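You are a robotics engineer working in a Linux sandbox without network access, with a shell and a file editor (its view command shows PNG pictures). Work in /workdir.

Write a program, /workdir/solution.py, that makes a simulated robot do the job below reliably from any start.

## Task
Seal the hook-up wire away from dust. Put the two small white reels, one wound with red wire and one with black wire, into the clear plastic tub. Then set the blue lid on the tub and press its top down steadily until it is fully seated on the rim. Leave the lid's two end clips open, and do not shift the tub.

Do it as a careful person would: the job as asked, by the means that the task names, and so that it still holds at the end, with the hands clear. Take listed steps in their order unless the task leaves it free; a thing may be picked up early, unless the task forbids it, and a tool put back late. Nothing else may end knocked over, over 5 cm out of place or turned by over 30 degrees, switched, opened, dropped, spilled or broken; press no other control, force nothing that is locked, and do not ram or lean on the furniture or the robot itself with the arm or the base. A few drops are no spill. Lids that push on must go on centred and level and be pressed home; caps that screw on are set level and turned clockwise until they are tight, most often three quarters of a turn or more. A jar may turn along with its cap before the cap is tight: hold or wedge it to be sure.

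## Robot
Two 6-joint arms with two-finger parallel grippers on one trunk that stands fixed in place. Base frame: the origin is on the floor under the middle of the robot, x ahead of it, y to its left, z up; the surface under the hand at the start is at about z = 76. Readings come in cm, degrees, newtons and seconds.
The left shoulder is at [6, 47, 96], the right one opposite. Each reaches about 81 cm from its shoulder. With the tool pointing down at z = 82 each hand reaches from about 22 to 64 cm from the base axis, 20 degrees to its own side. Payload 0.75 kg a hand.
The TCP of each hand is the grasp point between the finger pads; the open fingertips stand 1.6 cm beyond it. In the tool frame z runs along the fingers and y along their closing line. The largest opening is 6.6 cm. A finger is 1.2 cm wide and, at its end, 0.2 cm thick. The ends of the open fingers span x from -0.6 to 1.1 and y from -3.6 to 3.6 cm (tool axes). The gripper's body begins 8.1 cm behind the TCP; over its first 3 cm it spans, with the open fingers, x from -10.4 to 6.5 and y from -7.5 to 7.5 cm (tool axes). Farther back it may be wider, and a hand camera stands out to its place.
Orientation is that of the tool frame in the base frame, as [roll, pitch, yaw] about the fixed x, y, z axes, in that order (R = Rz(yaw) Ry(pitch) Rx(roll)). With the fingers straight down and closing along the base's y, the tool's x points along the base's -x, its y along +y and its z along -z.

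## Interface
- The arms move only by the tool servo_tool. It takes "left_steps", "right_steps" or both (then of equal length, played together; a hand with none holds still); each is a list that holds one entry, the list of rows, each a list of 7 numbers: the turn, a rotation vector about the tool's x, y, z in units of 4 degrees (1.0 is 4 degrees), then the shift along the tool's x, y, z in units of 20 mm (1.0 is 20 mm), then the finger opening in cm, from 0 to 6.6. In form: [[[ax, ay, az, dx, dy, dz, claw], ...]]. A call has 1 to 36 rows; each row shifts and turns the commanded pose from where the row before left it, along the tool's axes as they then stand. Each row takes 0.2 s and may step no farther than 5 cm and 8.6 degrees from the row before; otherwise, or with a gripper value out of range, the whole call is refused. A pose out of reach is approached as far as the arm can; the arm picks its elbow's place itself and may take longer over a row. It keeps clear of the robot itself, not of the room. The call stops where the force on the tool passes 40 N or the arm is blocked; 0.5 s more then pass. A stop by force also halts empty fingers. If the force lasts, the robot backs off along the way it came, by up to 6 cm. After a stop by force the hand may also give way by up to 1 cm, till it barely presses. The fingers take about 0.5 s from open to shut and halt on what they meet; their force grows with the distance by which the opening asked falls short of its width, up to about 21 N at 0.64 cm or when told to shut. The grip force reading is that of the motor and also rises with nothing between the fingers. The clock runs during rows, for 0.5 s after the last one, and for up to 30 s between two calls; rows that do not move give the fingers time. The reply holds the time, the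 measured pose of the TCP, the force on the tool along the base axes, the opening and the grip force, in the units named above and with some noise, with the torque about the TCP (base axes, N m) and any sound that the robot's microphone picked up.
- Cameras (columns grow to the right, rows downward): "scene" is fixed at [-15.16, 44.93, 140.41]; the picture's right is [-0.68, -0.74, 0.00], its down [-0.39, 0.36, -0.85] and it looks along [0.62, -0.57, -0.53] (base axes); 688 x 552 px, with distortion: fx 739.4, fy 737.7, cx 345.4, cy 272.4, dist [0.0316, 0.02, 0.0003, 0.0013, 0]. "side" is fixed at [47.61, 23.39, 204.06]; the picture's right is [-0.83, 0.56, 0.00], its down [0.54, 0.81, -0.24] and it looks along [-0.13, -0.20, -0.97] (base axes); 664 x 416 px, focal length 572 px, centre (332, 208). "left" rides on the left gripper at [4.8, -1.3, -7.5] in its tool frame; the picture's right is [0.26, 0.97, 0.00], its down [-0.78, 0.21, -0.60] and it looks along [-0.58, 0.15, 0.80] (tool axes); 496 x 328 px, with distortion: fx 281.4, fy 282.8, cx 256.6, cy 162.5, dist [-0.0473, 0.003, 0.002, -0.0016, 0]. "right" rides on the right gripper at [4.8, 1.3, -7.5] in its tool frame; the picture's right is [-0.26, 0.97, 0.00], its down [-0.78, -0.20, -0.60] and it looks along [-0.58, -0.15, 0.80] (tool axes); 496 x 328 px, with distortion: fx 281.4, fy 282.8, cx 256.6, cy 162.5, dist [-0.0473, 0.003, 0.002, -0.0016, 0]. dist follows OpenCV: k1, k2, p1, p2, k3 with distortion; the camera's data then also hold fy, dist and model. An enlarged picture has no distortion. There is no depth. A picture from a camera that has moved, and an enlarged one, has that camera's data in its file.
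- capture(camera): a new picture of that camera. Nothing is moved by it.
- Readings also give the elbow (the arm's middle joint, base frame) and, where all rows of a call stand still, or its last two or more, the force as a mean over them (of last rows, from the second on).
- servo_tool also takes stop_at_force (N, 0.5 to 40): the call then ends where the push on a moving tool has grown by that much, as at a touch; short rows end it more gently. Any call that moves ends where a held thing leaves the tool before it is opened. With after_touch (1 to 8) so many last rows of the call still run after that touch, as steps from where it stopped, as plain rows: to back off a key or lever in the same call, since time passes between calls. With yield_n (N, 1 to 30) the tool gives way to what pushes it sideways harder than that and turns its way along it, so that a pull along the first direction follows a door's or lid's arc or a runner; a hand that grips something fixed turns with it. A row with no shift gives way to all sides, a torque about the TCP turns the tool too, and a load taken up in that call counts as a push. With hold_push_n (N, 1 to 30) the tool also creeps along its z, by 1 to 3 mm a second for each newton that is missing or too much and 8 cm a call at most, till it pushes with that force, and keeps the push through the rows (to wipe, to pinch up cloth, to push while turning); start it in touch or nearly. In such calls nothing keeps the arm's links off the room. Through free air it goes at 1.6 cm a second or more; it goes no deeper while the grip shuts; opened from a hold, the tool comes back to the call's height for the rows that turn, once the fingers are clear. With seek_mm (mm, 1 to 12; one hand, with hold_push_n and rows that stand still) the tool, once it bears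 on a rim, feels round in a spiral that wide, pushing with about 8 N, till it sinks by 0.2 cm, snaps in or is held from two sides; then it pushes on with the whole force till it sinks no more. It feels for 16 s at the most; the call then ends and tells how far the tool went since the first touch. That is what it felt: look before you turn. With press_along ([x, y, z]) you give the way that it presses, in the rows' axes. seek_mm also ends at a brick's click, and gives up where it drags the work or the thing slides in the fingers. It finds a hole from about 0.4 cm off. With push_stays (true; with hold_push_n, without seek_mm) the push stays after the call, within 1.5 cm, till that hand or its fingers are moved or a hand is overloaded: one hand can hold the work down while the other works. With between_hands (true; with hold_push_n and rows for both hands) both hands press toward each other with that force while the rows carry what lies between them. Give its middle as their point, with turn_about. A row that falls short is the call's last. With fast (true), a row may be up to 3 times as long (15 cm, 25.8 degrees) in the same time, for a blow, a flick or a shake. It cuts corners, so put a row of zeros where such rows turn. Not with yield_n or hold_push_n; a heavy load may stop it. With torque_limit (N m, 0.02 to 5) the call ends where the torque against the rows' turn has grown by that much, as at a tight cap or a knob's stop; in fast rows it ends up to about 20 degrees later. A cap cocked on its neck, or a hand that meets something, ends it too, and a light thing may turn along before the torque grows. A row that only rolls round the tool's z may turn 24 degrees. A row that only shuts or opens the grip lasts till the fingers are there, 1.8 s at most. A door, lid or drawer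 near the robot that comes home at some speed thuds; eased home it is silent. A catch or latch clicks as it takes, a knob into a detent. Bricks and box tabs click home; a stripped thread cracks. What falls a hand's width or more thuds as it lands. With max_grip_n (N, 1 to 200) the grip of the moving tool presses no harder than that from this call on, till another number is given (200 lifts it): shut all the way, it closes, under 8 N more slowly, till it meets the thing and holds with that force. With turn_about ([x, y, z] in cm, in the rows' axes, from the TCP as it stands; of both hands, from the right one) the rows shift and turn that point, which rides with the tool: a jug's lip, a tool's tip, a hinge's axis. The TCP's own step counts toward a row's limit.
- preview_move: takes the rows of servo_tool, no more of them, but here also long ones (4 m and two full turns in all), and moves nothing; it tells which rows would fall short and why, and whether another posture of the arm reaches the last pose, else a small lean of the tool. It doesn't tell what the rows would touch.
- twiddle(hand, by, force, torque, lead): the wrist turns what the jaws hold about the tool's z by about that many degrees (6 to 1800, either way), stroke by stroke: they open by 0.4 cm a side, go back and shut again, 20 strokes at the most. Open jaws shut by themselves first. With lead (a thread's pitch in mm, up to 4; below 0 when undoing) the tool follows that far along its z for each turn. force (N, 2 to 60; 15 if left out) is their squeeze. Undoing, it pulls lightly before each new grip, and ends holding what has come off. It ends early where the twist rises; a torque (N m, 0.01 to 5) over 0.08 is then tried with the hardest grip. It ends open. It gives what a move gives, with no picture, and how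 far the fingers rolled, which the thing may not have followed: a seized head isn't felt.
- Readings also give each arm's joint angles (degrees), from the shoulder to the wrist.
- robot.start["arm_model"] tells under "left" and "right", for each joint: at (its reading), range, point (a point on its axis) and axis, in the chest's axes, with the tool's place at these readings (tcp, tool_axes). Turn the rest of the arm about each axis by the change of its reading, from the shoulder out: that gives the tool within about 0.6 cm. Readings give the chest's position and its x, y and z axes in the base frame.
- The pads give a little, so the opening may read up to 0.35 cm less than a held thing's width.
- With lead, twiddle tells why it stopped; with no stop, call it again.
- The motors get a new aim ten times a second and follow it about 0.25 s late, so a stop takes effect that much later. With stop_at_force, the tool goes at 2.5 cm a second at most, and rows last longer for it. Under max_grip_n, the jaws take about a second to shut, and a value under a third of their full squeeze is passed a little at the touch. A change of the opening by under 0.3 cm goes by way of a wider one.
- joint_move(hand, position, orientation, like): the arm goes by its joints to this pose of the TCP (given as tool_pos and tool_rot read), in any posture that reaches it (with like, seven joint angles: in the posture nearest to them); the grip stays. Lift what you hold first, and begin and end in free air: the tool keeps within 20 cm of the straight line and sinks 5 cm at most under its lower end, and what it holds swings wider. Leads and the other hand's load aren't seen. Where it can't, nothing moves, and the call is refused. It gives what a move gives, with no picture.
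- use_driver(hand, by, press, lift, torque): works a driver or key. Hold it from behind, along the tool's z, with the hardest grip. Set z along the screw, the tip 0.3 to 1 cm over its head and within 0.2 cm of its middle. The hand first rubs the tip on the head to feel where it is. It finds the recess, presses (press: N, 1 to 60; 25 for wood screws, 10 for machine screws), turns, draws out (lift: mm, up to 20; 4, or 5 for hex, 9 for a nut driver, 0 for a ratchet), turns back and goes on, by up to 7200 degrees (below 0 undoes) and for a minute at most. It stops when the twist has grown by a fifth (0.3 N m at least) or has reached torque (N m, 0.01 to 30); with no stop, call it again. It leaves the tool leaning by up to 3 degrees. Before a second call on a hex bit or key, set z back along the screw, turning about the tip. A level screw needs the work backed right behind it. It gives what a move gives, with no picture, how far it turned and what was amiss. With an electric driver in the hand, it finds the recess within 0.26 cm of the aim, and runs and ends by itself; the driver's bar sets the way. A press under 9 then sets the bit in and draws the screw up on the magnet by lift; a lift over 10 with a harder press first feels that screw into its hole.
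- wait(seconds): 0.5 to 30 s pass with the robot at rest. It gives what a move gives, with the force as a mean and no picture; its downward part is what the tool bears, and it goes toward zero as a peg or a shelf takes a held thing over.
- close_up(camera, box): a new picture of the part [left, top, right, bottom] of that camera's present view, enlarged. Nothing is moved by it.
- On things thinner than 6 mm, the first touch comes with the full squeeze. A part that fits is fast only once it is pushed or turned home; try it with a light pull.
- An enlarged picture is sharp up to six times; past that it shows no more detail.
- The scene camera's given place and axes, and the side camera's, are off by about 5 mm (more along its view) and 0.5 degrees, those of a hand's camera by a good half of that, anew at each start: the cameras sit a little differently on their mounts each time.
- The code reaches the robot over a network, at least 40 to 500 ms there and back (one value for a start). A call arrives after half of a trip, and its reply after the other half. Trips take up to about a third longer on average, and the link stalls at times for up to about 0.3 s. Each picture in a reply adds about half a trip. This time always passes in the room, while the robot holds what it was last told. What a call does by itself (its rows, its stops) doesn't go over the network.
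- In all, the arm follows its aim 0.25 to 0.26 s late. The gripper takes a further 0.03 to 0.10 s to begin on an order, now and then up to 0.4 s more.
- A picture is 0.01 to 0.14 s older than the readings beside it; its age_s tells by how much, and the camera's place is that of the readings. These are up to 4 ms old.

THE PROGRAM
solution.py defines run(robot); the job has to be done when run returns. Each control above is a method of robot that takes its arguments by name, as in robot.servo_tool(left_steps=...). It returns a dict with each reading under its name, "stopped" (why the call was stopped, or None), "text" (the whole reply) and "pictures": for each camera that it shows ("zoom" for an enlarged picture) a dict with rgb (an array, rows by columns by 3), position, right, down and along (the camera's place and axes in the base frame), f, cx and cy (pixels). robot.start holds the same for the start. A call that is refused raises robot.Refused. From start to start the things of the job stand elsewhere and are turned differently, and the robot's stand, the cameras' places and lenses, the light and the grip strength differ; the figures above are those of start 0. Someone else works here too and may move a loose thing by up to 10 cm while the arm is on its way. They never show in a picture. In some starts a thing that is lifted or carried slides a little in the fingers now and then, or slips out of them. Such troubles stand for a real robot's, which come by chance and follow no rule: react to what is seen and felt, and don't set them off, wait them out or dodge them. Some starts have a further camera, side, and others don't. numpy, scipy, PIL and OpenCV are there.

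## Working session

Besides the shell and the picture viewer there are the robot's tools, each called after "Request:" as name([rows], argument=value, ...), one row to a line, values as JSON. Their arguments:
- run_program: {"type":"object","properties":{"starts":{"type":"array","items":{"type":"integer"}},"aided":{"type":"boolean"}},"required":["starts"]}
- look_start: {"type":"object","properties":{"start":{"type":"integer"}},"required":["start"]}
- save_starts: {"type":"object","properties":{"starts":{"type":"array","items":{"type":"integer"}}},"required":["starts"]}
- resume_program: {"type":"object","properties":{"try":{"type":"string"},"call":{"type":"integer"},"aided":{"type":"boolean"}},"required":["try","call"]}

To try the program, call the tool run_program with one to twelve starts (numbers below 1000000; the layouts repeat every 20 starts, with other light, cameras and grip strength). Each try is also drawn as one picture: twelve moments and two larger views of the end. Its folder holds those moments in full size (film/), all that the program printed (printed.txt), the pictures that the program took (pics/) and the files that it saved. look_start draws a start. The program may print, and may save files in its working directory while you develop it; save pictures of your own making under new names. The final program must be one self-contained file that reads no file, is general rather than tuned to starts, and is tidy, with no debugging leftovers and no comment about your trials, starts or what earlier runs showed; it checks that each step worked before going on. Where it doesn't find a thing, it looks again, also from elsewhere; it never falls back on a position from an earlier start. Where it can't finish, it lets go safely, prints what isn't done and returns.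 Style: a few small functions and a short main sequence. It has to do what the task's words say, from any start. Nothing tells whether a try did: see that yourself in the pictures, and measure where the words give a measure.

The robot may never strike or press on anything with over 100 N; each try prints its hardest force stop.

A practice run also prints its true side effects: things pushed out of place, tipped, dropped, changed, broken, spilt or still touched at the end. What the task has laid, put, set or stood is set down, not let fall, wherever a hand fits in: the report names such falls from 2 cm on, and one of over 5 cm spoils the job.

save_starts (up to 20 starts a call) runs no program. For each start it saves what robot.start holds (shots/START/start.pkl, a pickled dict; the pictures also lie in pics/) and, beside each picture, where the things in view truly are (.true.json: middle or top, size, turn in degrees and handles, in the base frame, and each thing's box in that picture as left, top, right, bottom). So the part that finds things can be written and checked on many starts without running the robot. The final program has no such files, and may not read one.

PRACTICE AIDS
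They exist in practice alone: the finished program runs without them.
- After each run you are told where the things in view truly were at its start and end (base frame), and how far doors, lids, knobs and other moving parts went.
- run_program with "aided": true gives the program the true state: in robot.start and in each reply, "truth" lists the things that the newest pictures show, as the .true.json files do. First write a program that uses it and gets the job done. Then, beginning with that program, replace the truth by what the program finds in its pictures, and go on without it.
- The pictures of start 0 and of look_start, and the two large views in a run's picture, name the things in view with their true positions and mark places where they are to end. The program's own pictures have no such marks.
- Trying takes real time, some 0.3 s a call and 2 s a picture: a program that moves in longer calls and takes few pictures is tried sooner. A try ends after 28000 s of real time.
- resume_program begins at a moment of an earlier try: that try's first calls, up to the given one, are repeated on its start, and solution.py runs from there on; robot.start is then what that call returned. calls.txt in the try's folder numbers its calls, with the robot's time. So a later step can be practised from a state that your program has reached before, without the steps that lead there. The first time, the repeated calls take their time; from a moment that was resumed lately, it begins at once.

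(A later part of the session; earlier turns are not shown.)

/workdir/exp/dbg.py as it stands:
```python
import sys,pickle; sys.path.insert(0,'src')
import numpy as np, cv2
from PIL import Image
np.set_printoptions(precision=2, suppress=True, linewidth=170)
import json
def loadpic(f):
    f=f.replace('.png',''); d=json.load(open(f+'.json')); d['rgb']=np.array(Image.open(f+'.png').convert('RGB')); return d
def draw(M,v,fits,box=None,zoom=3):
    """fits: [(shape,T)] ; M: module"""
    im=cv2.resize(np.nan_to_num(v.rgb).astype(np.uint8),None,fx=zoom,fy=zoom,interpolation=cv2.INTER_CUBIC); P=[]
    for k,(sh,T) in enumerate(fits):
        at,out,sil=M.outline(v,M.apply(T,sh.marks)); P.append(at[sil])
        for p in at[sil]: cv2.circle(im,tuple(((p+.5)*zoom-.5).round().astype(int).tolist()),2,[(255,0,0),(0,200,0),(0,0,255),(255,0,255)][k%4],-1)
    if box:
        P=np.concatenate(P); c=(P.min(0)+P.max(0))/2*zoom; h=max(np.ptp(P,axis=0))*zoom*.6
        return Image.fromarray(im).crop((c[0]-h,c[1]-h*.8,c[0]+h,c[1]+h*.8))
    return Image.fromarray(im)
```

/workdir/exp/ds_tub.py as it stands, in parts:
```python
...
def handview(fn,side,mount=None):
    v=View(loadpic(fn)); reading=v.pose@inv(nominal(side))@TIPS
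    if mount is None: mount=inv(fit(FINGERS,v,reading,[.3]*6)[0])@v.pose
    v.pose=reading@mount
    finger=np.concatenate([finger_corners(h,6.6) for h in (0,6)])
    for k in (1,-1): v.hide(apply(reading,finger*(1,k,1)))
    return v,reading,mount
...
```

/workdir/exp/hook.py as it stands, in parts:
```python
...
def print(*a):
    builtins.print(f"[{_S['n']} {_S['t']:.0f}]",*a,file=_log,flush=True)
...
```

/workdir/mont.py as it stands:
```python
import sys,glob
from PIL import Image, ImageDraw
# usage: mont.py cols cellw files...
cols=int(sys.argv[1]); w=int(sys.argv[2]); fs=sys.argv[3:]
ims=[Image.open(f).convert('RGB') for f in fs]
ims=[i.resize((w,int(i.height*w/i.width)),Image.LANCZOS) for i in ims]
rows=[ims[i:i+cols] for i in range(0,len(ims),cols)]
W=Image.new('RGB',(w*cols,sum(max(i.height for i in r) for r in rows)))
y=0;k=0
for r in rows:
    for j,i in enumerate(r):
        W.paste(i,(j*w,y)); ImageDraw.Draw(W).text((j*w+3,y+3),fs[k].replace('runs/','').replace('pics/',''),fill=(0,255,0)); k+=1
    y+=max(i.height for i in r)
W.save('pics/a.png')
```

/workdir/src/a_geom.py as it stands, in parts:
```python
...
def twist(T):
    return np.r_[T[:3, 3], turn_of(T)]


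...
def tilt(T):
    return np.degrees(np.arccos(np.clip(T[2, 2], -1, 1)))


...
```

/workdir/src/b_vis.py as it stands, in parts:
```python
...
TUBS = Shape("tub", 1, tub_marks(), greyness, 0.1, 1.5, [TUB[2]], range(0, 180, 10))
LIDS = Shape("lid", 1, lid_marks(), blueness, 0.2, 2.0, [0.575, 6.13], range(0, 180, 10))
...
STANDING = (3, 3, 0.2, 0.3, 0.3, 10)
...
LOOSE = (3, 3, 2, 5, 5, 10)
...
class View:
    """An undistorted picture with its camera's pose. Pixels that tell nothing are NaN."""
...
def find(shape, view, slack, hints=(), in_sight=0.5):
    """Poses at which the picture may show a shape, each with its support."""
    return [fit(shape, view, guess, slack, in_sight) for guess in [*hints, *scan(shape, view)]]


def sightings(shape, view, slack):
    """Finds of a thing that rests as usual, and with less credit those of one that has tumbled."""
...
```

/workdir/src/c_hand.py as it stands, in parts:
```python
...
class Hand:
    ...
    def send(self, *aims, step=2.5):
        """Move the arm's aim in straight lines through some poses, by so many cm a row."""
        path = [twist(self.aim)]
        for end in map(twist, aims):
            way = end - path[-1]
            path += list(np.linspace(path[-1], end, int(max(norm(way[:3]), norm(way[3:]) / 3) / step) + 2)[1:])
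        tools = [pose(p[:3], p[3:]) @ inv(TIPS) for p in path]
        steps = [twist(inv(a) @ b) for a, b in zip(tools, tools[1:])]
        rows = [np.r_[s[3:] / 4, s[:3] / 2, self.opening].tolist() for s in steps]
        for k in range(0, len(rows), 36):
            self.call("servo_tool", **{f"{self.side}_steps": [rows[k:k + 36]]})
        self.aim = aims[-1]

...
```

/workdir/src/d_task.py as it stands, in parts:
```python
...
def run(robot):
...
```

Request:
run_program(starts=[910,911,912,913,914,915,916,917,918,919])

```text
start 910: the program ran to its end; ended at 298 s after 166 calls; force stops 0; side effects: none; picture: runs/038_start910/film.png
truly, at the start (base frame, cm): red wire reel middle [42.5, -21.9, 77.2], turned -91.0 degrees; spares tub middle [47.8, 2.0, 79.0], turned 99.0 degrees; black wire reel middle [41.7, 17.9, 77.2], turned -93.0 degrees; left lid clip middle [32.0, 14.5, 76.7], turned to 99.9 degrees (shut 0.0, open 100.0); right lid clip middle [32.0, -4.5, 76.7], turned to 99.9 degrees (shut 0.0, open 100.0); tub lid middle [32.0, 5.0, 76.3], turned -90.0 degrees; transmitter bind button middle [62.4, 15.7, 80.2], slid to -0.0 (shut 0.0, open 0.2); red arming switch middle [63.6, 27.9, 81.4], turned to -22.0 degrees (shut -22.0, open 22.0); yaw stick middle [68.1, 15.9, 82.3], turned to 0.0 degrees (shut -26.0, open 26.0); throttle stick middle [68.1, 26.0, 81.9], turned to -26.0 degrees (shut -26.0, open 26.0); transmitter power switch middle [68.3, 20.9, 81.4], turned to -22.0 degrees (shut -22.0, open 22.0); sponge middle [57.5, 2.5, 76.9]; radio transmitter middle [71.9, 20.4, 78.3], turned -98.0 degrees
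truly, at the end (base frame, cm): red wire reel middle [49.7, 1.6, 77.4], turned -83.0 degrees; spares tub middle [48.0, 1.4, 79.0], turned 99.0 degrees; black wire reel middle [50.3, -3.1, 77.4], turned -33.0 degrees; fourth motor middle [55.5, 42.8, 83.4], turned to 0.0 degrees (shut 0.0, open 360.0); left lid clip middle [46.5, 10.8, 82.3], turned to 100.0 degrees (shut 0.0, open 100.0); right lid clip middle [49.5, -7.9, 82.3], turned to 100.0 degrees (shut 0.0, open 100.0); red arming switch middle [63.6, 27.9, 81.4], turned to -22.0 degrees (shut -22.0, open 22.0); steel parts dish middle [62.5, -34.0, 78.1], turned -90.0 degrees
truly, parts that move: left lid clip turns from 0 (shut) to 100 (open) degrees: 99.9 at the start, 98 to 100 on the way, 100 at the end; right lid clip turns from 0 (shut) to 100 (open) degrees: 99.9 at the start, 99.9 to 100 on the way, 100 at the end; transmitter bind button slides from 0 (shut) to 2 (open) mm: -0 at the start, -0 to -0 on the way, -0 at the end; red arming switch turns from -22 (shut) to 22 (open) degrees: -22 at the start, -22 to -22 on the way, -22 at the end; yaw stick turns from -26 (shut) to 26 (open) degrees: 0 at the start, 0 to 0 on the way, 0 at the end; throttle stick turns from -26 (shut) to 26 (open) degrees: -26 at the start, -26 to -26 on the way, -26 at the end; transmitter power switch turns from -22 (shut) to 22 (open) degrees: -22 at the start, -22 to -22 on the way, -22 at the end; flux remover spray trigger turns from 0 (shut) to 20 (open) degrees: -0 at the start, -0 to -0 on the way, -0 at the end
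stow_reels: the reel is not where it was

start 911: the program ran to its end; ended at 288 s after 150 calls; force stops 0; side effects: none; picture: runs/038_start911/film.png
truly, at the start (base frame, cm): red wire reel middle [34.3, -17.9, 77.2], turned -63.0 degrees; spares tub middle [47.3, -9.4, 79.0], turned 77.0 degrees; black wire reel middle [47.4, 10.5, 77.2], turned -114.0 degrees; left lid clip middle [32.0, 4.5, 76.7], turned to 99.9 degrees (shut 0.0, open 100.0); tub lid middle [32.0, -5.0, 76.3], turned -90.0 degrees; right lid clip middle [32.0, -14.5, 76.7], turned to 99.9 degrees (shut 0.0, open 100.0); transmitter bind button middle [62.4, 5.7, 80.2], slid to -0.0 (shut 0.0, open 0.2); red arming switch middle [63.6, 17.9, 81.4], turned to -22.0 degrees (shut -22.0, open 22.0); sponge middle [57.5, -7.5, 76.9]; yaw stick middle [68.1, 5.9, 82.3], turned to 0.0 degrees (shut -26.0, open 26.0); throttle stick middle [68.1, 16.0, 81.9], turned to -26.0 degrees (shut -26.0, open 26.0); transmitter power switch middle [68.3, 10.9, 81.4], turned to -22.0 degrees (shut -22.0, open 22.0); radio transmitter middle [71.9, 10.4, 78.3], turned -98.0 degrees; steel parts dish middle [62.5, -44.0, 78.1], turned -90.0 degrees; flux remover spray trigger middle [74.2, -43.8, 91.0], turned to -0.0 degrees (shut 0.0, open 20.0)
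truly, at the end (base frame, cm): red wire reel middle [48.4, -4.3, 77.4], turned -173.0 degrees; spares tub middle [47.2, -9.3, 79.0], turned 78.0 degrees; black wire reel middle [47.0, -10.8, 77.4], turned -145.0 degrees; right lid clip middle [45.3, -18.6, 82.3], turned to 100.0 degrees (shut 0.0, open 100.0); fourth propeller nut middle [55.5, 32.8, 86.9], turned -90.0 degrees; fourth motor middle [55.5, 32.8, 83.4], turned to 0.0 degrees (shut 0.0, open 360.0); tub lid middle [47.2, -9.3, 82.0], turned -102.0 degrees; steel washer middle [60.5, -43.4, 77.5], turned -90.0 degrees; steel washer middle [61.7, -46.4, 77.5], turned -90.0 degrees; steel parts dish middle [62.5, -44.0, 78.1], turned -90.0 degrees
truly, parts that move: left lid clip turns from 0 (shut) to 100 (open) degrees: 99.9 at the start, 99.9 to 100 on the way, 100 at the end; right lid clip turns from 0 (shut) to 100 (open) degrees: 99.9 at the start, 98 to 100 on the way, 100 at the end; transmitter bind button slides from 0 (shut) to 2 (open) mm: -0 at the start, -0 to -0 on the way, -0 at the end; red arming switch turns from -22 (shut) to 22 (open) degrees: -22 at the start, -22 to -22 on the way, -22 at the end; yaw stick turns from -26 (shut) to 26 (open) degrees: 0 at the start, 0 to 0 on the way, 0 at the end; throttle stick turns from -26 (shut) to 26 (open) degrees: -26 at the start, -26 to -26 on the way, -26 at the end; transmitter power switch turns from -22 (shut) to 22 (open) degrees: -22 at the start, -22 to -22 on the way, -22 at the end; flux remover spray trigger turns from 0 (shut) to 20 (open) degrees: -0 at the start, -0 to -0 on the way, -0 at the end

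start 912: the program ran to its end; ended at 305 s after 173 calls; force stops 0; side effects: none; picture: runs/038_start912/film.png
truly, at the start (base frame, cm): red wire reel middle [38.2, -18.6, 77.2], turned -150.0 degrees; spares tub middle [45.0, 5.0, 79.0], turned -90.0 degrees; black wire reel middle [42.1, 16.8, 77.2], turned -5.0 degrees; left lid clip middle [32.0, 14.5, 76.7], turned to 99.9 degrees (shut 0.0, open 100.0); tub lid middle [32.0, 5.0, 76.3], turned -90.0 degrees; right lid clip middle [32.0, -4.5, 76.7], turned to 99.9 degrees (shut 0.0, open 100.0); transmitter bind button middle [62.4, 15.7, 80.2], slid to -0.0 (shut 0.0, open 0.2); red arming switch middle [63.6, 27.9, 81.4], turned to -22.0 degrees (shut -22.0, open 22.0); sponge middle [57.5, 2.5, 76.9]; yaw stick middle [68.1, 15.9, 82.3], turned to 0.0 degrees (shut -26.0, open 26.0); throttle stick middle [68.1, 26.0, 81.9], turned to -26.0 degrees (shut -26.0, open 26.0); transmitter power switch middle [68.3, 20.9, 81.4], turned to -22.0 degrees (shut -22.0, open 22.0); radio transmitter middle [71.9, 20.4, 78.3], turned -98.0 degrees; jumper pins middle [63.7, 44.9, 76.1], turned -40.0 degrees
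truly, at the end (base frame, cm): red wire reel middle [45.9, 5.9, 77.4], turned -137.0 degrees; spares tub middle [45.0, 5.0, 79.0], turned -90.0 degrees; black wire reel middle [44.9, -0.4, 77.4], turned 85.0 degrees; left lid clip middle [45.0, 14.4, 82.3], turned to 100.0 degrees (shut 0.0, open 100.0); fourth motor middle [55.5, 42.8, 83.4], turned to 0.0 degrees (shut 0.0, open 360.0); tub lid middle [45.0, 4.9, 81.9], turned -90.0 degrees; right lid clip middle [45.1, -4.5, 82.3], turned to 100.0 degrees (shut 0.0, open 100.0); red arming switch middle [63.6, 27.9, 81.4], turned to -22.0 degrees (shut -22.0, open 22.0); steel parts dish middle [62.5, -34.0, 78.1], turned -90.0 degrees
truly, parts that move: left lid clip turns from 0 (shut) to 100 (open) degrees: 99.9 at the start, 98 to 100 on the way, 100 at the end; right lid clip turns from 0 (shut) to 100 (open) degrees: 99.9 at the start, 99.9 to 100 on the way, 100 at the end; transmitter bind button slides from 0 (shut) to 2 (open) mm: -0 at the start, -0 to -0 on the way, -0 at the end; red arming switch turns from -22 (shut) to 22 (open) degrees: -22 at the start, -22 to -22 on the way, -22 at the end; yaw stick turns from -26 (shut) to 26 (open) degrees: 0 at the start, 0 to 0 on the way, 0 at the end; throttle stick turns from -26 (shut) to 26 (open) degrees: -26 at the start, -26 to -26 on the way, -26 at the end; transmitter power switch turns from -22 (shut) to 22 (open) degrees: -22 at the start, -22 to -22 on the way, -22 at the end; fourth motor turns from 0 (shut) to 360 (open) degrees: 0 at the start, 0 to 0 on the way, 0 at the end
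close_tub: stopped in row 10 (left hand): the held thing left the tool; the commanded pose is now the measured one

start 913: the program ran to its end; ended at 255 s after 121 calls; force stops 0; side effects: none; picture: runs/038_start913/film.png
truly, at the start (base frame, cm): red wire reel middle [35.8, -14.5, 77.2], turned 49.0 degrees; spares tub middle [48.2, 7.2, 79.0], turned -95.0 degrees; black wire reel middle [43.0, 22.3, 77.2], turned -80.0 degrees; right lid clip middle [37.0, 0.5, 76.7], turned to 99.9 degrees (shut 0.0, open 100.0); tub lid middle [37.0, 10.0, 76.3], turned -90.0 degrees; left lid clip middle [37.0, 19.5, 76.7], turned to 99.9 degrees (shut 0.0, open 100.0)
truly, at the end (base frame, cm): red wire reel middle [49.1, 2.0, 77.4], turned 94.0 degrees; spares tub middle [48.4, 7.0, 79.0], turned -94.0 degrees; black wire reel middle [49.6, 8.3, 77.4], turned 18.0 degrees; left lid clip middle [49.1, 16.4, 82.3], turned to 100.0 degrees (shut 0.0, open 100.0); fourth motor middle [60.5, 47.8, 83.4], turned to 0.0 degrees (shut 0.0, open 360.0); tub lid middle [48.4, 7.0, 82.0], turned -94.0 degrees
truly, parts that move: right lid clip turns from 0 (shut) to 100 (open) degrees: 99.9 at the start, 99.9 to 100 on the way, 100 at the end; left lid clip turns from 0 (shut) to 100 (open) degrees: 99.9 at the start, 98 to 100 on the way, 100 at the end; fourth motor turns from 0 (shut) to 360 (open) degrees: 0 at the start, 0 to 0 on the way, 0 at the end; transmitter bind button slides from 0 (shut) to 2 (open) mm: -0 at the start, -0 to -0 on the way, -0 at the end; yaw stick turns from -26 (shut) to 26 (open) degrees: 0 at the start, 0 to 0 on the way, 0 at the end; red arming switch turns from -22 (shut) to 22 (open) degrees: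 -22 at the start, -22 to -22 on the way, -22 at the end; throttle stick turns from -26 (shut) to 26 (open) degrees: -26 at the start, -26 to -26 on the way, -26 at the end

start 914: the program ran to its end; ended at 281 s after 152 calls; force stops 0; side effects: none; picture: runs/038_start914/film.png
truly, at the start (base frame, cm): red wire reel middle [41.0, -15.6, 77.2], turned -107.0 degrees; spares tub middle [52.0, -6.2, 79.0], turned 96.0 degrees; black wire reel middle [51.4, 16.8, 77.2], turned 146.0 degrees; left lid clip middle [37.0, 9.5, 76.7], turned to 99.9 degrees (shut 0.0, open 100.0); right lid clip middle [37.0, -9.5, 76.7], turned to 99.9 degrees (shut 0.0, open 100.0); tub lid middle [37.0, 0.0, 76.3], turned -90.0 degrees
truly, at the end (base frame, cm): red wire reel middle [53.0, -0.6, 77.4], turned -131.0 degrees; spares tub middle [51.9, -6.2, 79.0], turned 97.0 degrees; black wire reel middle [53.7, -7.6, 77.4], turned 122.0 degrees; fourth propeller nut middle [60.5, 37.8, 86.9], turned -90.0 degrees; right lid clip middle [53.1, -15.6, 82.3], turned to 100.0 degrees (shut 0.0, open 100.0); fourth motor middle [60.5, 37.8, 83.4], turned to 0.0 degrees (shut 0.0, open 360.0); tub lid middle [51.9, -6.2, 82.0], turned -83.0 degrees
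truly, parts that move: left lid clip turns from 0 (shut) to 100 (open) degrees: 99.9 at the start, 99.9 to 100 on the way, 100 at the end; right lid clip turns from 0 (shut) to 100 (open) degrees: 99.9 at the start, 98 to 100 on the way, 100 at the end; fourth motor turns from 0 (shut) to 360 (open) degrees: 0 at the start, 0 to 0 on the way, 0 at the end; transmitter bind button slides from 0 (shut) to 2 (open) mm: -0 at the start, -0 to -0 on the way, -0 at the end; yaw stick turns from -26 (shut) to 26 (open) degrees: 0 at the start, 0 to 0 on the way, 0 at the end; red arming switch turns from -22 (shut) to 22 (open) degrees: -22 at the start, -22 to -22 on the way, -22 at the end; transmitter power switch turns from -22 (shut) to 22 (open) degrees: -22 at the start, -22 to -22 on the way, -22 at the end; throttle stick turns from -26 (shut) to 26 (open) degrees: -26 at the start, -26 to -26 on the way, -26 at the end

start 915: the program ran to its end; ended at 436 s after 208 calls; force stops 0; side effects: none; picture: runs/038_start915/film.png
truly, at the start (base frame, cm): red wire reel middle [42.5, -20.6, 77.2], turned 117.0 degrees; spares tub middle [45.3, 10.2, 79.0], turned -105.0 degrees; black wire reel middle [32.4, 16.1, 77.2], turned -60.0 degrees; right lid clip middle [32.0, -9.5, 76.7], turned to 99.9 degrees (shut 0.0, open 100.0); tub lid middle [32.0, 0.0, 76.3], turned -90.0 degrees; left lid clip middle [32.0, 9.5, 76.7], turned to 99.9 degrees (shut 0.0, open 100.0); fourth motor middle [55.5, 37.8, 83.4], turned to 0.0 degrees (shut 0.0, open 360.0); red arming switch middle [63.6, 22.9, 81.4], turned to -22.0 degrees (shut -22.0, open 22.0); transmitter bind button middle [62.4, 10.7, 80.2], slid to -0.0 (shut 0.0, open 0.2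); sponge middle [57.5, -2.5, 76.9]; throttle stick middle [68.1, 21.0, 81.9], turned to -26.0 degrees (shut -26.0, open 26.0); transmitter power switch middle [68.3, 16.0, 81.4], turned to -22.0 degrees (shut -22.0, open 22.0); yaw stick middle [68.1, 10.9, 82.3], turned to 0.0 degrees (shut -26.0, open 26.0); radio transmitter middle [71.9, 15.5, 78.3], turned -98.0 degrees; jumper pins middle [63.6, 39.9, 76.1], turned -40.0 degrees; green power board middle [70.0, -5.0, 76.2], turned -84.0 degrees
truly, at the end (base frame, cm): red wire reel middle [45.1, 7.7, 77.4], turned 63.0 degrees; spares tub middle [45.8, 10.9, 79.0], turned -105.0 degrees; black wire reel middle [45.9, 13.2, 77.4], turned -15.0 degrees; fourth propeller nut middle [55.5, 37.8, 86.9], turned -90.0 degrees; left lid clip middle [48.2, 20.2, 82.3], turned to 100.0 degrees (shut 0.0, open 100.0); fourth motor middle [55.5, 37.8, 83.4], turned to 0.0 degrees (shut 0.0, open 360.0); tub lid middle [45.8, 11.0, 81.9], turned -105.0 degrees; steel parts dish middle [62.5, -39.0, 78.1], turned -90.0 degrees; right lid clip middle [43.3, 1.8, 82.3], turned to 100.0 degrees (shut 0.0, open 100.0); radio module middle [61.9, 54.5, 84.4], turned -40.0 degrees; red arming switch middle [63.6, 22.9, 81.4], turned to -22.0 degrees (shut -22.0, open 22.0)
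truly, parts that move: right lid clip turns from 0 (shut) to 100 (open) degrees: 99.9 at the start, 98 to 100 on the way, 100 at the end; left lid clip turns from 0 (shut) to 100 (open) degrees: 99.9 at the start, 98 to 100 on the way, 100 at the end; fourth motor turns from 0 (shut) to 360 (open) degrees: 0 at the start, 0 to 0 on the way, 0 at the end; red arming switch turns from -22 (shut) to 22 (open) degrees: -22 at the start, -22 to -22 on the way, -22 at the end; transmitter bind button slides from 0 (shut) to 2 (open) mm: -0 at the start, -0 to -0 on the way, -0 at the end; throttle stick turns from -26 (shut) to 26 (open) degrees: -26 at the start, -26 to -26 on the way, -26 at the end; transmitter power switch turns from -22 (shut) to 22 (open) degrees: -22 at the start, -22 to -22 on the way, -22 at the end; yaw stick turns from -26 (shut) to 26 (open) degrees: 0 at the start, 0 to 0 on the way, 0 at the end
close_tub: stopped in row 18 (left hand): the held thing left the tool; the commanded pose is now the measured one
close_tub: the lid is not where it was
close_tub: the right hand did not get where it was sent

start 916: the program ran to its end; ended at 269 s after 145 calls; force stops 0; side effects: none; picture: runs/038_start916/film.png
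truly, at the start (base frame, cm): red wire reel middle [46.3, -19.0, 77.2], turned -109.0 degrees; spares tub middle [44.2, 8.5, 79.0], turned 76.0 degrees; black wire reel middle [32.2, 18.4, 77.2], turned 152.0 degrees; right lid clip middle [32.0, -4.5, 76.7], turned to 99.9 degrees (shut 0.0, open 100.0); tub lid middle [32.0, 5.0, 76.3], turned -90.0 degrees; left lid clip middle [32.0, 14.5, 76.7], turned to 99.9 degrees (shut 0.0, open 100.0); transmitter bind button middle [62.4, 15.7, 80.2], slid to -0.0 (shut 0.0, open 0.2); sponge middle [57.5, 2.5, 76.9]; fourth motor middle [55.5, 42.8, 83.4], turned to 0.0 degrees (shut 0.0, open 360.0); red arming switch middle [63.6, 27.9, 81.4], turned to -22.0 degrees (shut -22.0, open 22.0)
truly, at the end (base frame, cm): red wire reel middle [43.3, 4.7, 77.4], turned -130.0 degrees; spares tub middle [44.2, 8.4, 79.0], turned 76.0 degrees; black wire reel middle [43.2, 10.8, 77.4], turned -131.0 degrees; left lid clip middle [46.4, 17.7, 82.3], turned to 100.0 degrees (shut 0.0, open 100.0); fourth motor middle [55.5, 42.8, 83.4], turned to 0.0 degrees (shut 0.0, open 360.0); tub lid middle [44.2, 8.4, 82.0], turned -104.0 degrees; red arming switch middle [63.6, 27.9, 81.4], turned to -22.0 degrees (shut -22.0, open 22.0); right lid clip middle [41.9, -0.8, 82.3], turned to 100.0 degrees (shut 0.0, open 100.0); steel parts dish middle [62.5, -34.0, 78.1], turned -90.0 degrees
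truly, parts that move: right lid clip turns from 0 (shut) to 100 (open) degrees: 99.9 at the start, 99.9 to 100 on the way, 100 at the end; left lid clip turns from 0 (shut) to 100 (open) degrees: 99.9 at the start, 98.1 to 100 on the way, 100 at the end; transmitter bind button slides from 0 (shut) to 2 (open) mm: -0 at the start, -0 to -0 on the way, -0 at the end; fourth motor turns from 0 (shut) to 360 (open) degrees: 0 at the start, 0 to 0 on the way, 0 at the end; red arming switch turns from -22 (shut) to 22 (open) degrees: -22 at the start, -22 to -22 on the way, -22 at the end; yaw stick turns from -26 (shut) to 26 (open) degrees: 0 at the start, 0 to 0 on the way, 0 at the end; transmitter power switch turns from -22 (shut) to 22 (open) degrees: -22 at the start, -22 to -22 on the way, -22 at the end; throttle stick turns from -26 (shut) to 26 (open) degrees: -26 at the start, -26 to -26 on the way, -26 at the end

start 917: the program ran to its end; ended at 336 s after 168 calls; force stops 0; side effects: none; picture: runs/038_start917/film.png
truly, at the start (base frame, cm): red wire reel middle [42.2, -18.4, 77.2], turned -99.0 degrees; spares tub middle [45.0, 5.0, 79.0], turned -90.0 degrees; black wire reel middle [34.4, 17.9, 77.2], turned -171.0 degrees; left lid clip middle [32.0, 14.5, 76.7], turned to 99.9 degrees (shut 0.0, open 100.0); right lid clip middle [32.0, -4.5, 76.7], turned to 99.9 degrees (shut 0.0, open 100.0); tub lid middle [32.0, 5.0, 76.3], turned -90.0 degrees; fourth propeller nut middle [55.5, 42.8, 86.9], turned -90.0 degrees; transmitter bind button middle [62.4, 15.7, 80.2], slid to -0.0 (shut 0.0, open 0.2); red arming switch middle [63.6, 27.9, 81.4], turned to -22.0 degrees (shut -22.0, open 22.0); fourth motor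 middle [55.5, 42.8, 83.4], turned to 0.0 degrees (shut 0.0, open 360.0); sponge middle [57.5, 2.5, 76.9]; yaw stick middle [68.1, 15.9, 82.3], turned to 0.0 degrees (shut -26.0, open 26.0); transmitter power switch middle [68.3, 20.9, 81.4], turned to -22.0 degrees (shut -22.0, open 22.0); throttle stick middle [68.1, 26.0, 81.9], turned to -26.0 degrees (shut -26.0, open 26.0); radio transmitter middle [71.9, 20.4, 78.3], turned -98.0 degrees
truly, at the end (base frame, cm): red wire reel middle [46.9, 0.0, 77.4], turned -56.0 degrees; spares tub middle [45.0, 4.9, 79.0], turned -90.0 degrees; black wire reel middle [46.1, 6.4, 77.4], turned -121.0 degrees; fourth propeller nut middle [55.5, 42.8, 86.9], turned -90.0 degrees; left lid clip middle [44.9, 14.3, 82.3], turned to 100.0 degrees (shut 0.0, open 100.0); fourth motor middle [55.5, 42.8, 83.4], turned to 0.0 degrees (shut 0.0, open 360.0); tub lid middle [44.9, 4.8, 81.9], turned -90.0 degrees; right lid clip middle [44.9, -4.7, 82.3], turned to 100.0 degrees (shut 0.0, open 100.0); red arming switch middle [63.6, 27.9, 81.4], turned to -22.0 degrees (shut -22.0, open 22.0); steel parts dish middle [62.5, -34.0, 78.1], turned -90.0 degrees
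truly, parts that move: left lid clip turns from 0 (shut) to 100 (open) degrees: 99.9 at the start, 98 to 100 on the way, 100 at the end; right lid clip turns from 0 (shut) to 100 (open) degrees: 99.9 at the start, 99.9 to 100 on the way, 100 at the end; transmitter bind button slides from 0 (shut) to 2 (open) mm: -0 at the start, -0 to -0 on the way, -0 at the end; red arming switch turns from -22 (shut) to 22 (open) degrees: -22 at the start, -22 to -22 on the way, -22 at the end; fourth motor turns from 0 (shut) to 360 (open) degrees: 0 at the start, 0 to 0 on the way, 0 at the end; yaw stick turns from -26 (shut) to 26 (open) degrees: 0 at the start, 0 to 0 on the way, 0 at the end; transmitter power switch turns from -22 (shut) to 22 (open) degrees: -22 at the start, -22 to -22 on the way, -22 at the end; throttle stick turns from -26 (shut) to 26 (open) degrees: -26 at the start, -26 to -26 on the way, -26 at the end
stow_reels: the reel is not where it was

start 918: the program ran to its end; ended at 303 s after 158 calls; force stops 0; side effects: none; picture: runs/038_start918/film.png
truly, at the start (base frame, cm): red wire reel middle [36.9, -14.0, 77.2], turned 94.0 degrees; spares tub middle [47.2, 4.9, 79.0], turned -78.0 degrees; black wire reel middle [34.9, 17.7, 77.2], turned -48.0 degrees; right lid clip middle [32.0, -4.5, 76.7], turned to 99.9 degrees (shut 0.0, open 100.0); left lid clip middle [32.0, 14.5, 76.7], turned to 99.9 degrees (shut 0.0, open 100.0); tub lid middle [32.0, 5.0, 76.3], turned -90.0 degrees; sponge middle [57.5, 2.5, 76.9]; transmitter bind button middle [62.4, 15.7, 80.2], slid to -0.0 (shut 0.0, open 0.2); fourth propeller nut middle [55.5, 42.8, 86.9], turned -90.0 degrees; red arming switch middle [63.6, 27.9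, 81.4], turned to -22.0 degrees (shut -22.0, open 22.0); yaw stick middle [68.1, 15.9, 82.3], turned to 0.0 degrees (shut -26.0, open 26.0); steel parts dish middle [62.5, -34.0, 78.1], turned -90.0 degrees; fourth motor middle [55.5, 42.8, 83.4], turned to 0.0 degrees (shut 0.0, open 360.0); transmitter power switch middle [68.3, 20.9, 81.4], turned to -22.0 degrees (shut -22.0, open 22.0); throttle stick middle [68.1, 26.0, 81.9], turned to -26.0 degrees (shut -26.0, open 26.0)
truly, at the end (base frame, cm): red wire reel middle [49.5, -0.2, 77.4], turned 177.0 degrees; spares tub middle [47.1, 4.9, 79.0], turned -77.0 degrees; black wire reel middle [48.5, 5.3, 77.4], turned 34.0 degrees; fourth propeller nut middle [55.5, 42.8, 86.9], turned -90.0 degrees; left lid clip middle [45.0, 14.1, 82.3], turned to 100.0 degrees (shut 0.0, open 100.0); fourth motor middle [55.5, 42.8, 83.4], turned to 0.0 degrees (shut 0.0, open 360.0); tub lid middle [47.1, 4.8, 81.9], turned -77.0 degrees; right lid clip middle [49.2, -4.5, 82.3], turned to 100.0 degrees (shut 0.0, open 100.0); steel parts dish middle [62.5, -34.0, 78.1], turned -90.0 degrees
truly, parts that move: right lid clip turns from 0 (shut) to 100 (open) degrees: 99.9 at the start, 99.9 to 100 on the way, 100 at the end; left lid clip turns from 0 (shut) to 100 (open) degrees: 99.9 at the start, 98 to 100 on the way, 100 at the end; transmitter bind button slides from 0 (shut) to 2 (open) mm: -0 at the start, -0 to -0 on the way, -0 at the end; red arming switch turns from -22 (shut) to 22 (open) degrees: -22 at the start, -22 to -22 on the way, -22 at the end; yaw stick turns from -26 (shut) to 26 (open) degrees: 0 at the start, 0 to 0 on the way, 0 at the end; fourth motor turns from 0 (shut) to 360 (open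) degrees: 0 at the start, 0 to 0 on the way, 0 at the end; transmitter power switch turns from -22 (shut) to 22 (open) degrees: -22 at the start, -22 to -22 on the way, -22 at the end; throttle stick turns from -26 (shut) to 26 (open) degrees: -26 at the start, -26 to -26 on the way, -26 at the end
stow_reels: the reel is not where it was
close_tub: stopped in row 11 (left hand): the held thing left the tool; the commanded pose is now the measured one

start 919: the program ran to its end; ended at 255 s after 146 calls; force stops 0; side effects: none; picture: runs/038_start919/film.png
truly, at the start (base frame, cm): red wire reel middle [37.6, -17.2, 77.2], turned 85.0 degrees; spares tub middle [46.4, -5.2, 79.0], turned 89.0 degrees; black wire reel middle [46.1, 7.1, 77.2], turned -168.0 degrees; left lid clip middle [32.0, 4.5, 76.7], turned to 99.9 degrees (shut 0.0, open 100.0); tub lid middle [32.0, -5.0, 76.3], turned -90.0 degrees; fourth motor middle [55.5, 32.8, 83.4], turned to 0.0 degrees (shut 0.0, open 360.0); right lid clip middle [32.0, -14.5, 76.7], turned to 99.9 degrees (shut 0.0, open 100.0); transmitter bind button middle [62.4, 5.7, 80.2], slid to -0.0 (shut 0.0, open 0.2); red arming switch middle [63.6, 17.9, 81.4], turned to -22.0 degrees (shut -22.0, open 22.0); sponge middle [57.5, -7.5, 76.9]; throttle stick middle [68.1, 16.0, 81.9], turned to -26.0 degrees (shut -26.0, open 26.0); yaw stick middle [68.1, 5.9, 82.3], turned to 0.0 degrees (shut -26.0, open 26.0); transmitter power switch middle [68.3, 11.0, 81.4], turned to -22.0 degrees (shut -22.0, open 22.0); radio transmitter middle [71.9, 10.5, 78.3], turned -98.0 degrees
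truly, at the end (base frame, cm): red wire reel middle [47.1, 0.3, 77.4], turned 73.0 degrees; spares tub middle [46.4, -4.9, 79.0], turned 89.0 degrees; black wire reel middle [46.9, -6.3, 77.4], turned -139.0 degrees; fourth propeller nut middle [55.5, 32.8, 86.9], turned -90.0 degrees; fourth motor middle [55.5, 32.8, 83.4], turned to 0.0 degrees (shut 0.0, open 360.0); right lid clip middle [46.3, -14.4, 82.3], turned to 100.0 degrees (shut 0.0, open 100.0); left lid clip middle [46.5, 4.6, 82.3], turned to 100.0 degrees (shut 0.0, open 100.0); tub lid middle [46.4, -4.9, 82.0], turned -91.0 degrees; steel washer middle [61.7, -46.4, 77.5], turned -90.0 degrees; steel parts dish middle [62.5, -44.0, 78.1], turned -90.0 degrees
truly, parts that move: left lid clip turns from 0 (shut) to 100 (open) degrees: 99.9 at the start, 99.9 to 100 on the way, 100 at the end; fourth motor turns from 0 (shut) to 360 (open) degrees: 0 at the start, 0 to 0 on the way, 0 at the end; right lid clip turns from 0 (shut) to 100 (open) degrees: 99.9 at the start, 98 to 100 on the way, 100 at the end; transmitter bind button slides from 0 (shut) to 2 (open) mm: -0 at the start, -0 to -0 on the way, -0 at the end; red arming switch turns from -22 (shut) to 22 (open) degrees: -22 at the start, -22 to -22 on the way, -22 at the end; throttle stick turns from -26 (shut) to 26 (open) degrees: -26 at the start, -26 to -26 on the way, -26 at the end; yaw stick turns from -26 (shut) to 26 (open) degrees: 0 at the start, 0 to 0 on the way, 0 at the end; transmitter power switch turns from -22 (shut) to 22 (open) degrees: -22 at the start, -22 to -22 on the way, -22 at the end
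```

```bash
cd /workdir; P=runs/038_start915/pics; ls $P/*.png | xargs -n1 basename | tail -48 | tr '\n' ' '; sed -n '118,175p' runs/038_start915/calls.txt | sed 's/servo_tool/m/; s/capture/C/; s/ s / /' | tr '\n' ';'
```

```text
069_left.png 073_left.png 088_left.png 091_scene.png 092_scene.png 093_scene.png 095_left.png 099_left.png 101_left.png 106_left.png 114_left.png 116_left.png 128_left.png 131_scene.png 132_scene.png 133_scene.png 134_scene.png 135_scene.png 136_scene.png 138_left.png 141_left.png 145_left.png 152_left.png 156_scene.png 157_scene.png 158_side.png 159_scene.png 161_left.png 163_left.png 165_left.png 168_scene.png 169_scene.png 170_side.png 171_left.png 172_scene.png 174_right.png 177_right.png 179_right.png 183_right.png 191_right.png 196_right.png 200_right.png 212_right.png 220_scene.png 221_scene.png 222_scene.png 225_right.png 242_right.png 118 234.8 C;119 237.4 m;120 238.9 m;121 240.2 m;122 242.1 m;123 245.8 m;124 246.3 C;125 251.0 m;126 254.7 m;127 256.2 m;128 256.6 C;129 257.8 C;130 260.1 C;131 263.0 C;132 266.4 m;133 266.8 C;134 270.1 m;135 270.5 C;136 274.2 m;137 274.6 C;138 278.1 m;139 278.5 C;140 279.7 C;141 281.6 C;142 284.8 C;143 287.4 C;144 292.4 m;145 292.8 C;146 297.0 m;147 298.8 m;148 299.2 C;149 302.3 m;150 302.6 C;151 305.6 m;152 307.8 m;153 308.1 C;154 311.1 m;155 313.0 m;156 314.9 m;157 316.3 m;158 318.1 m;159 321.2 m;160 321.6 C;161 325.8 m;162 327.5 m;163 330.0 m;164 331.2 m;165 331.6 C;166 334.8 m;167 336.1 m;168 337.4 m;169 337.8 C;170 341.0 m;171 345.5 m;172 347.4 m;173 349.9 m;174 352.0 m;175 353.6 m;
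```

View /workdir/runs/038_start915/film.png

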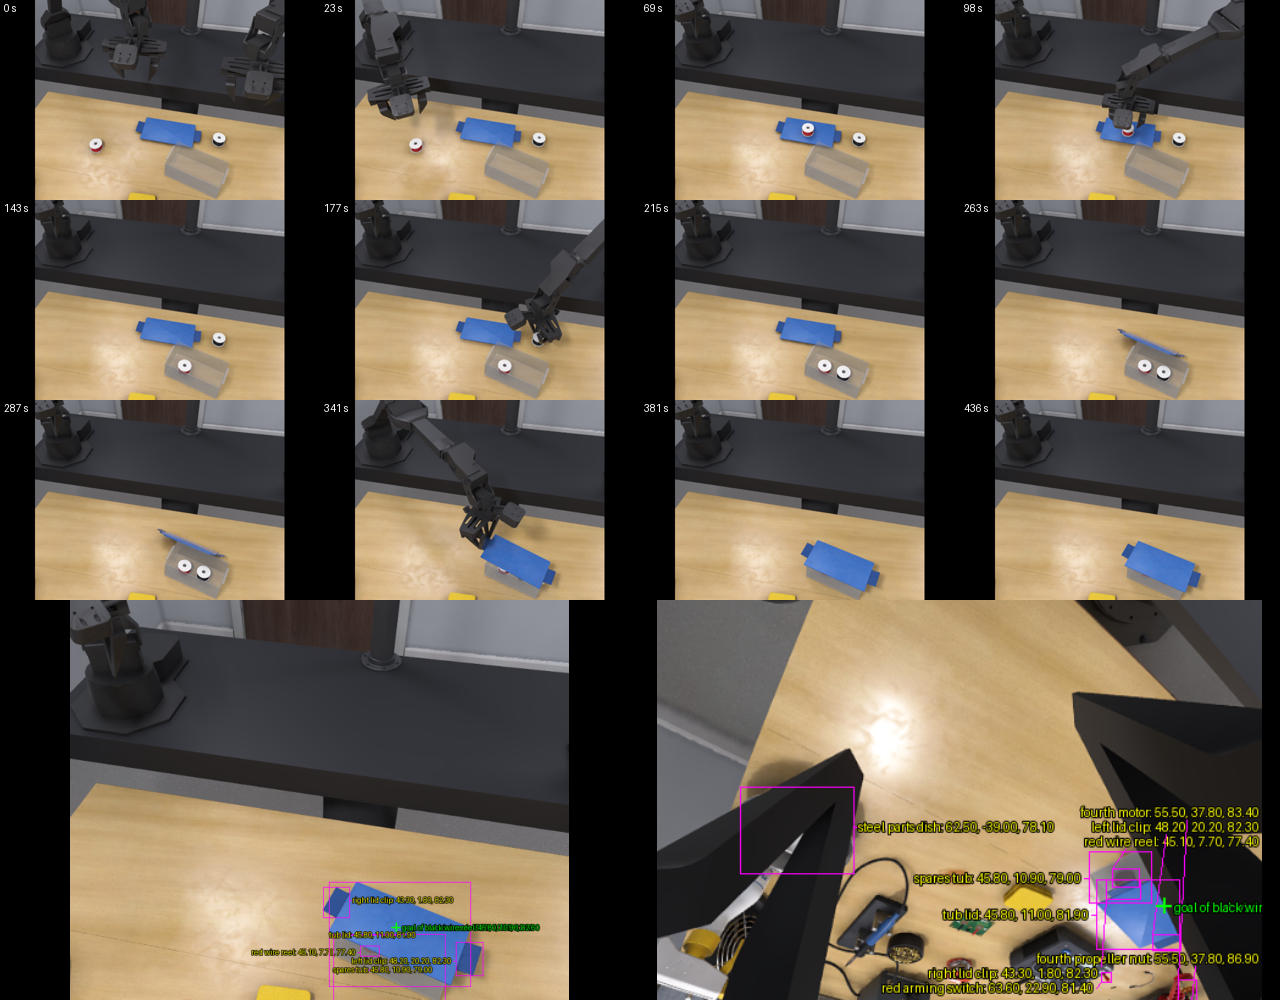

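```bash
cd /workdir && cat > exp/r915.py <<'E'
from ds_tub import *
import subprocess
R='runs/038_start915/pics/'; fs=[]
M=sys.modules['d_task']
first={s:[f for f in sorted(glob.glob(R+f'*_{s}.png'))][1] for s in ('left','right')}
mount={s:handview(first[s],s)[2] for s in first}
for n in '157_scene 158_side 161_left 171_left 174_right 179_right'.split():
    s=n.split('_')[1]
    v=handview(R+n,s,mount[s])[0] if s in mount else View(loadpic(R+n))
    F=sorted(sightings(LIDS,v,LOOSE if s in mount else STANDING),key=lambda f:-f[1])
    print(n,[(T[:3,3].round(1),round(tilt(T)),round(float(q),2)) for T,q in F[:3]])
    draw(M,v,[(LIDS,F[0][0])],box=s not in mount,zoom=3).save(f'pics/{n}.png'); fs.append(f'pics/{n}.png')
for n in '131 156 168 220'.split(): print(n,[(twist(T),round(float(q),2)) for T,q in find(TUBS,View(loadpic(R+n+'_scene')),STANDING)[:1]])
subprocess.run(['python3','mont.py','3','500',*fs])
E
python3 exp/r915.py
```

```text
157_scene [(array([32.9,  6.8, 72.9]), 51, 0.76), (array([36.5,  6.8, 77.8]), 51, 0.72), (array([39.5,  5.3, 76.6]), 0, 0.3)]
158_side [(array([38.1,  8.5, 79.8]), 50, 0.86), (array([38.5,  9.1, 76.7]), 46, 0.84), (array([38.5,  9.2, 76.4]), 46, 0.84)]
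161_left [(array([38.2,  7. , 79.5]), 50, 0.94), (array([38. ,  6.3, 79.2]), 49, 0.86), (array([36. , -7.1, 68.6]), 5, 0.54)]
171_left [(array([39.9,  6.1, 79.9]), 47, 0.97), (array([39.9,  6. , 80. ]), 47, 0.96), (array([38.7,  7. , 82.4]), 12, 0.7)]
174_right [(array([37.4,  5.5, 80.1]), 47, 0.83), (array([37.3,  5.2, 80.2]), 47, 0.83), (array([37.3,  5.2, 80.2]), 47, 0.81)]
179_right [(array([39.2,  5.3, 77.7]), 6, 0.39), (array([40.4,  6.1, 77. ]), 13, 0.36), (array([35.7,  2.6, 82. ]), 6, 0.28)]
131 [(array([45.54, 10.58, 79.13, -0.01, -0.1 , 74.24]), 0.95)]
156 [(array([45.57, 10.57, 79.15,  0.04, -0.12, 74.24]), 0.94)]
168 [(array([45.57, 10.57, 79.16,  0.03, -0.09, 74.3 ]), 0.95)]
220 [(array([45.78, 11.09, 79.08, -0.03,  0.01, 74.91]), 0.81)]
```

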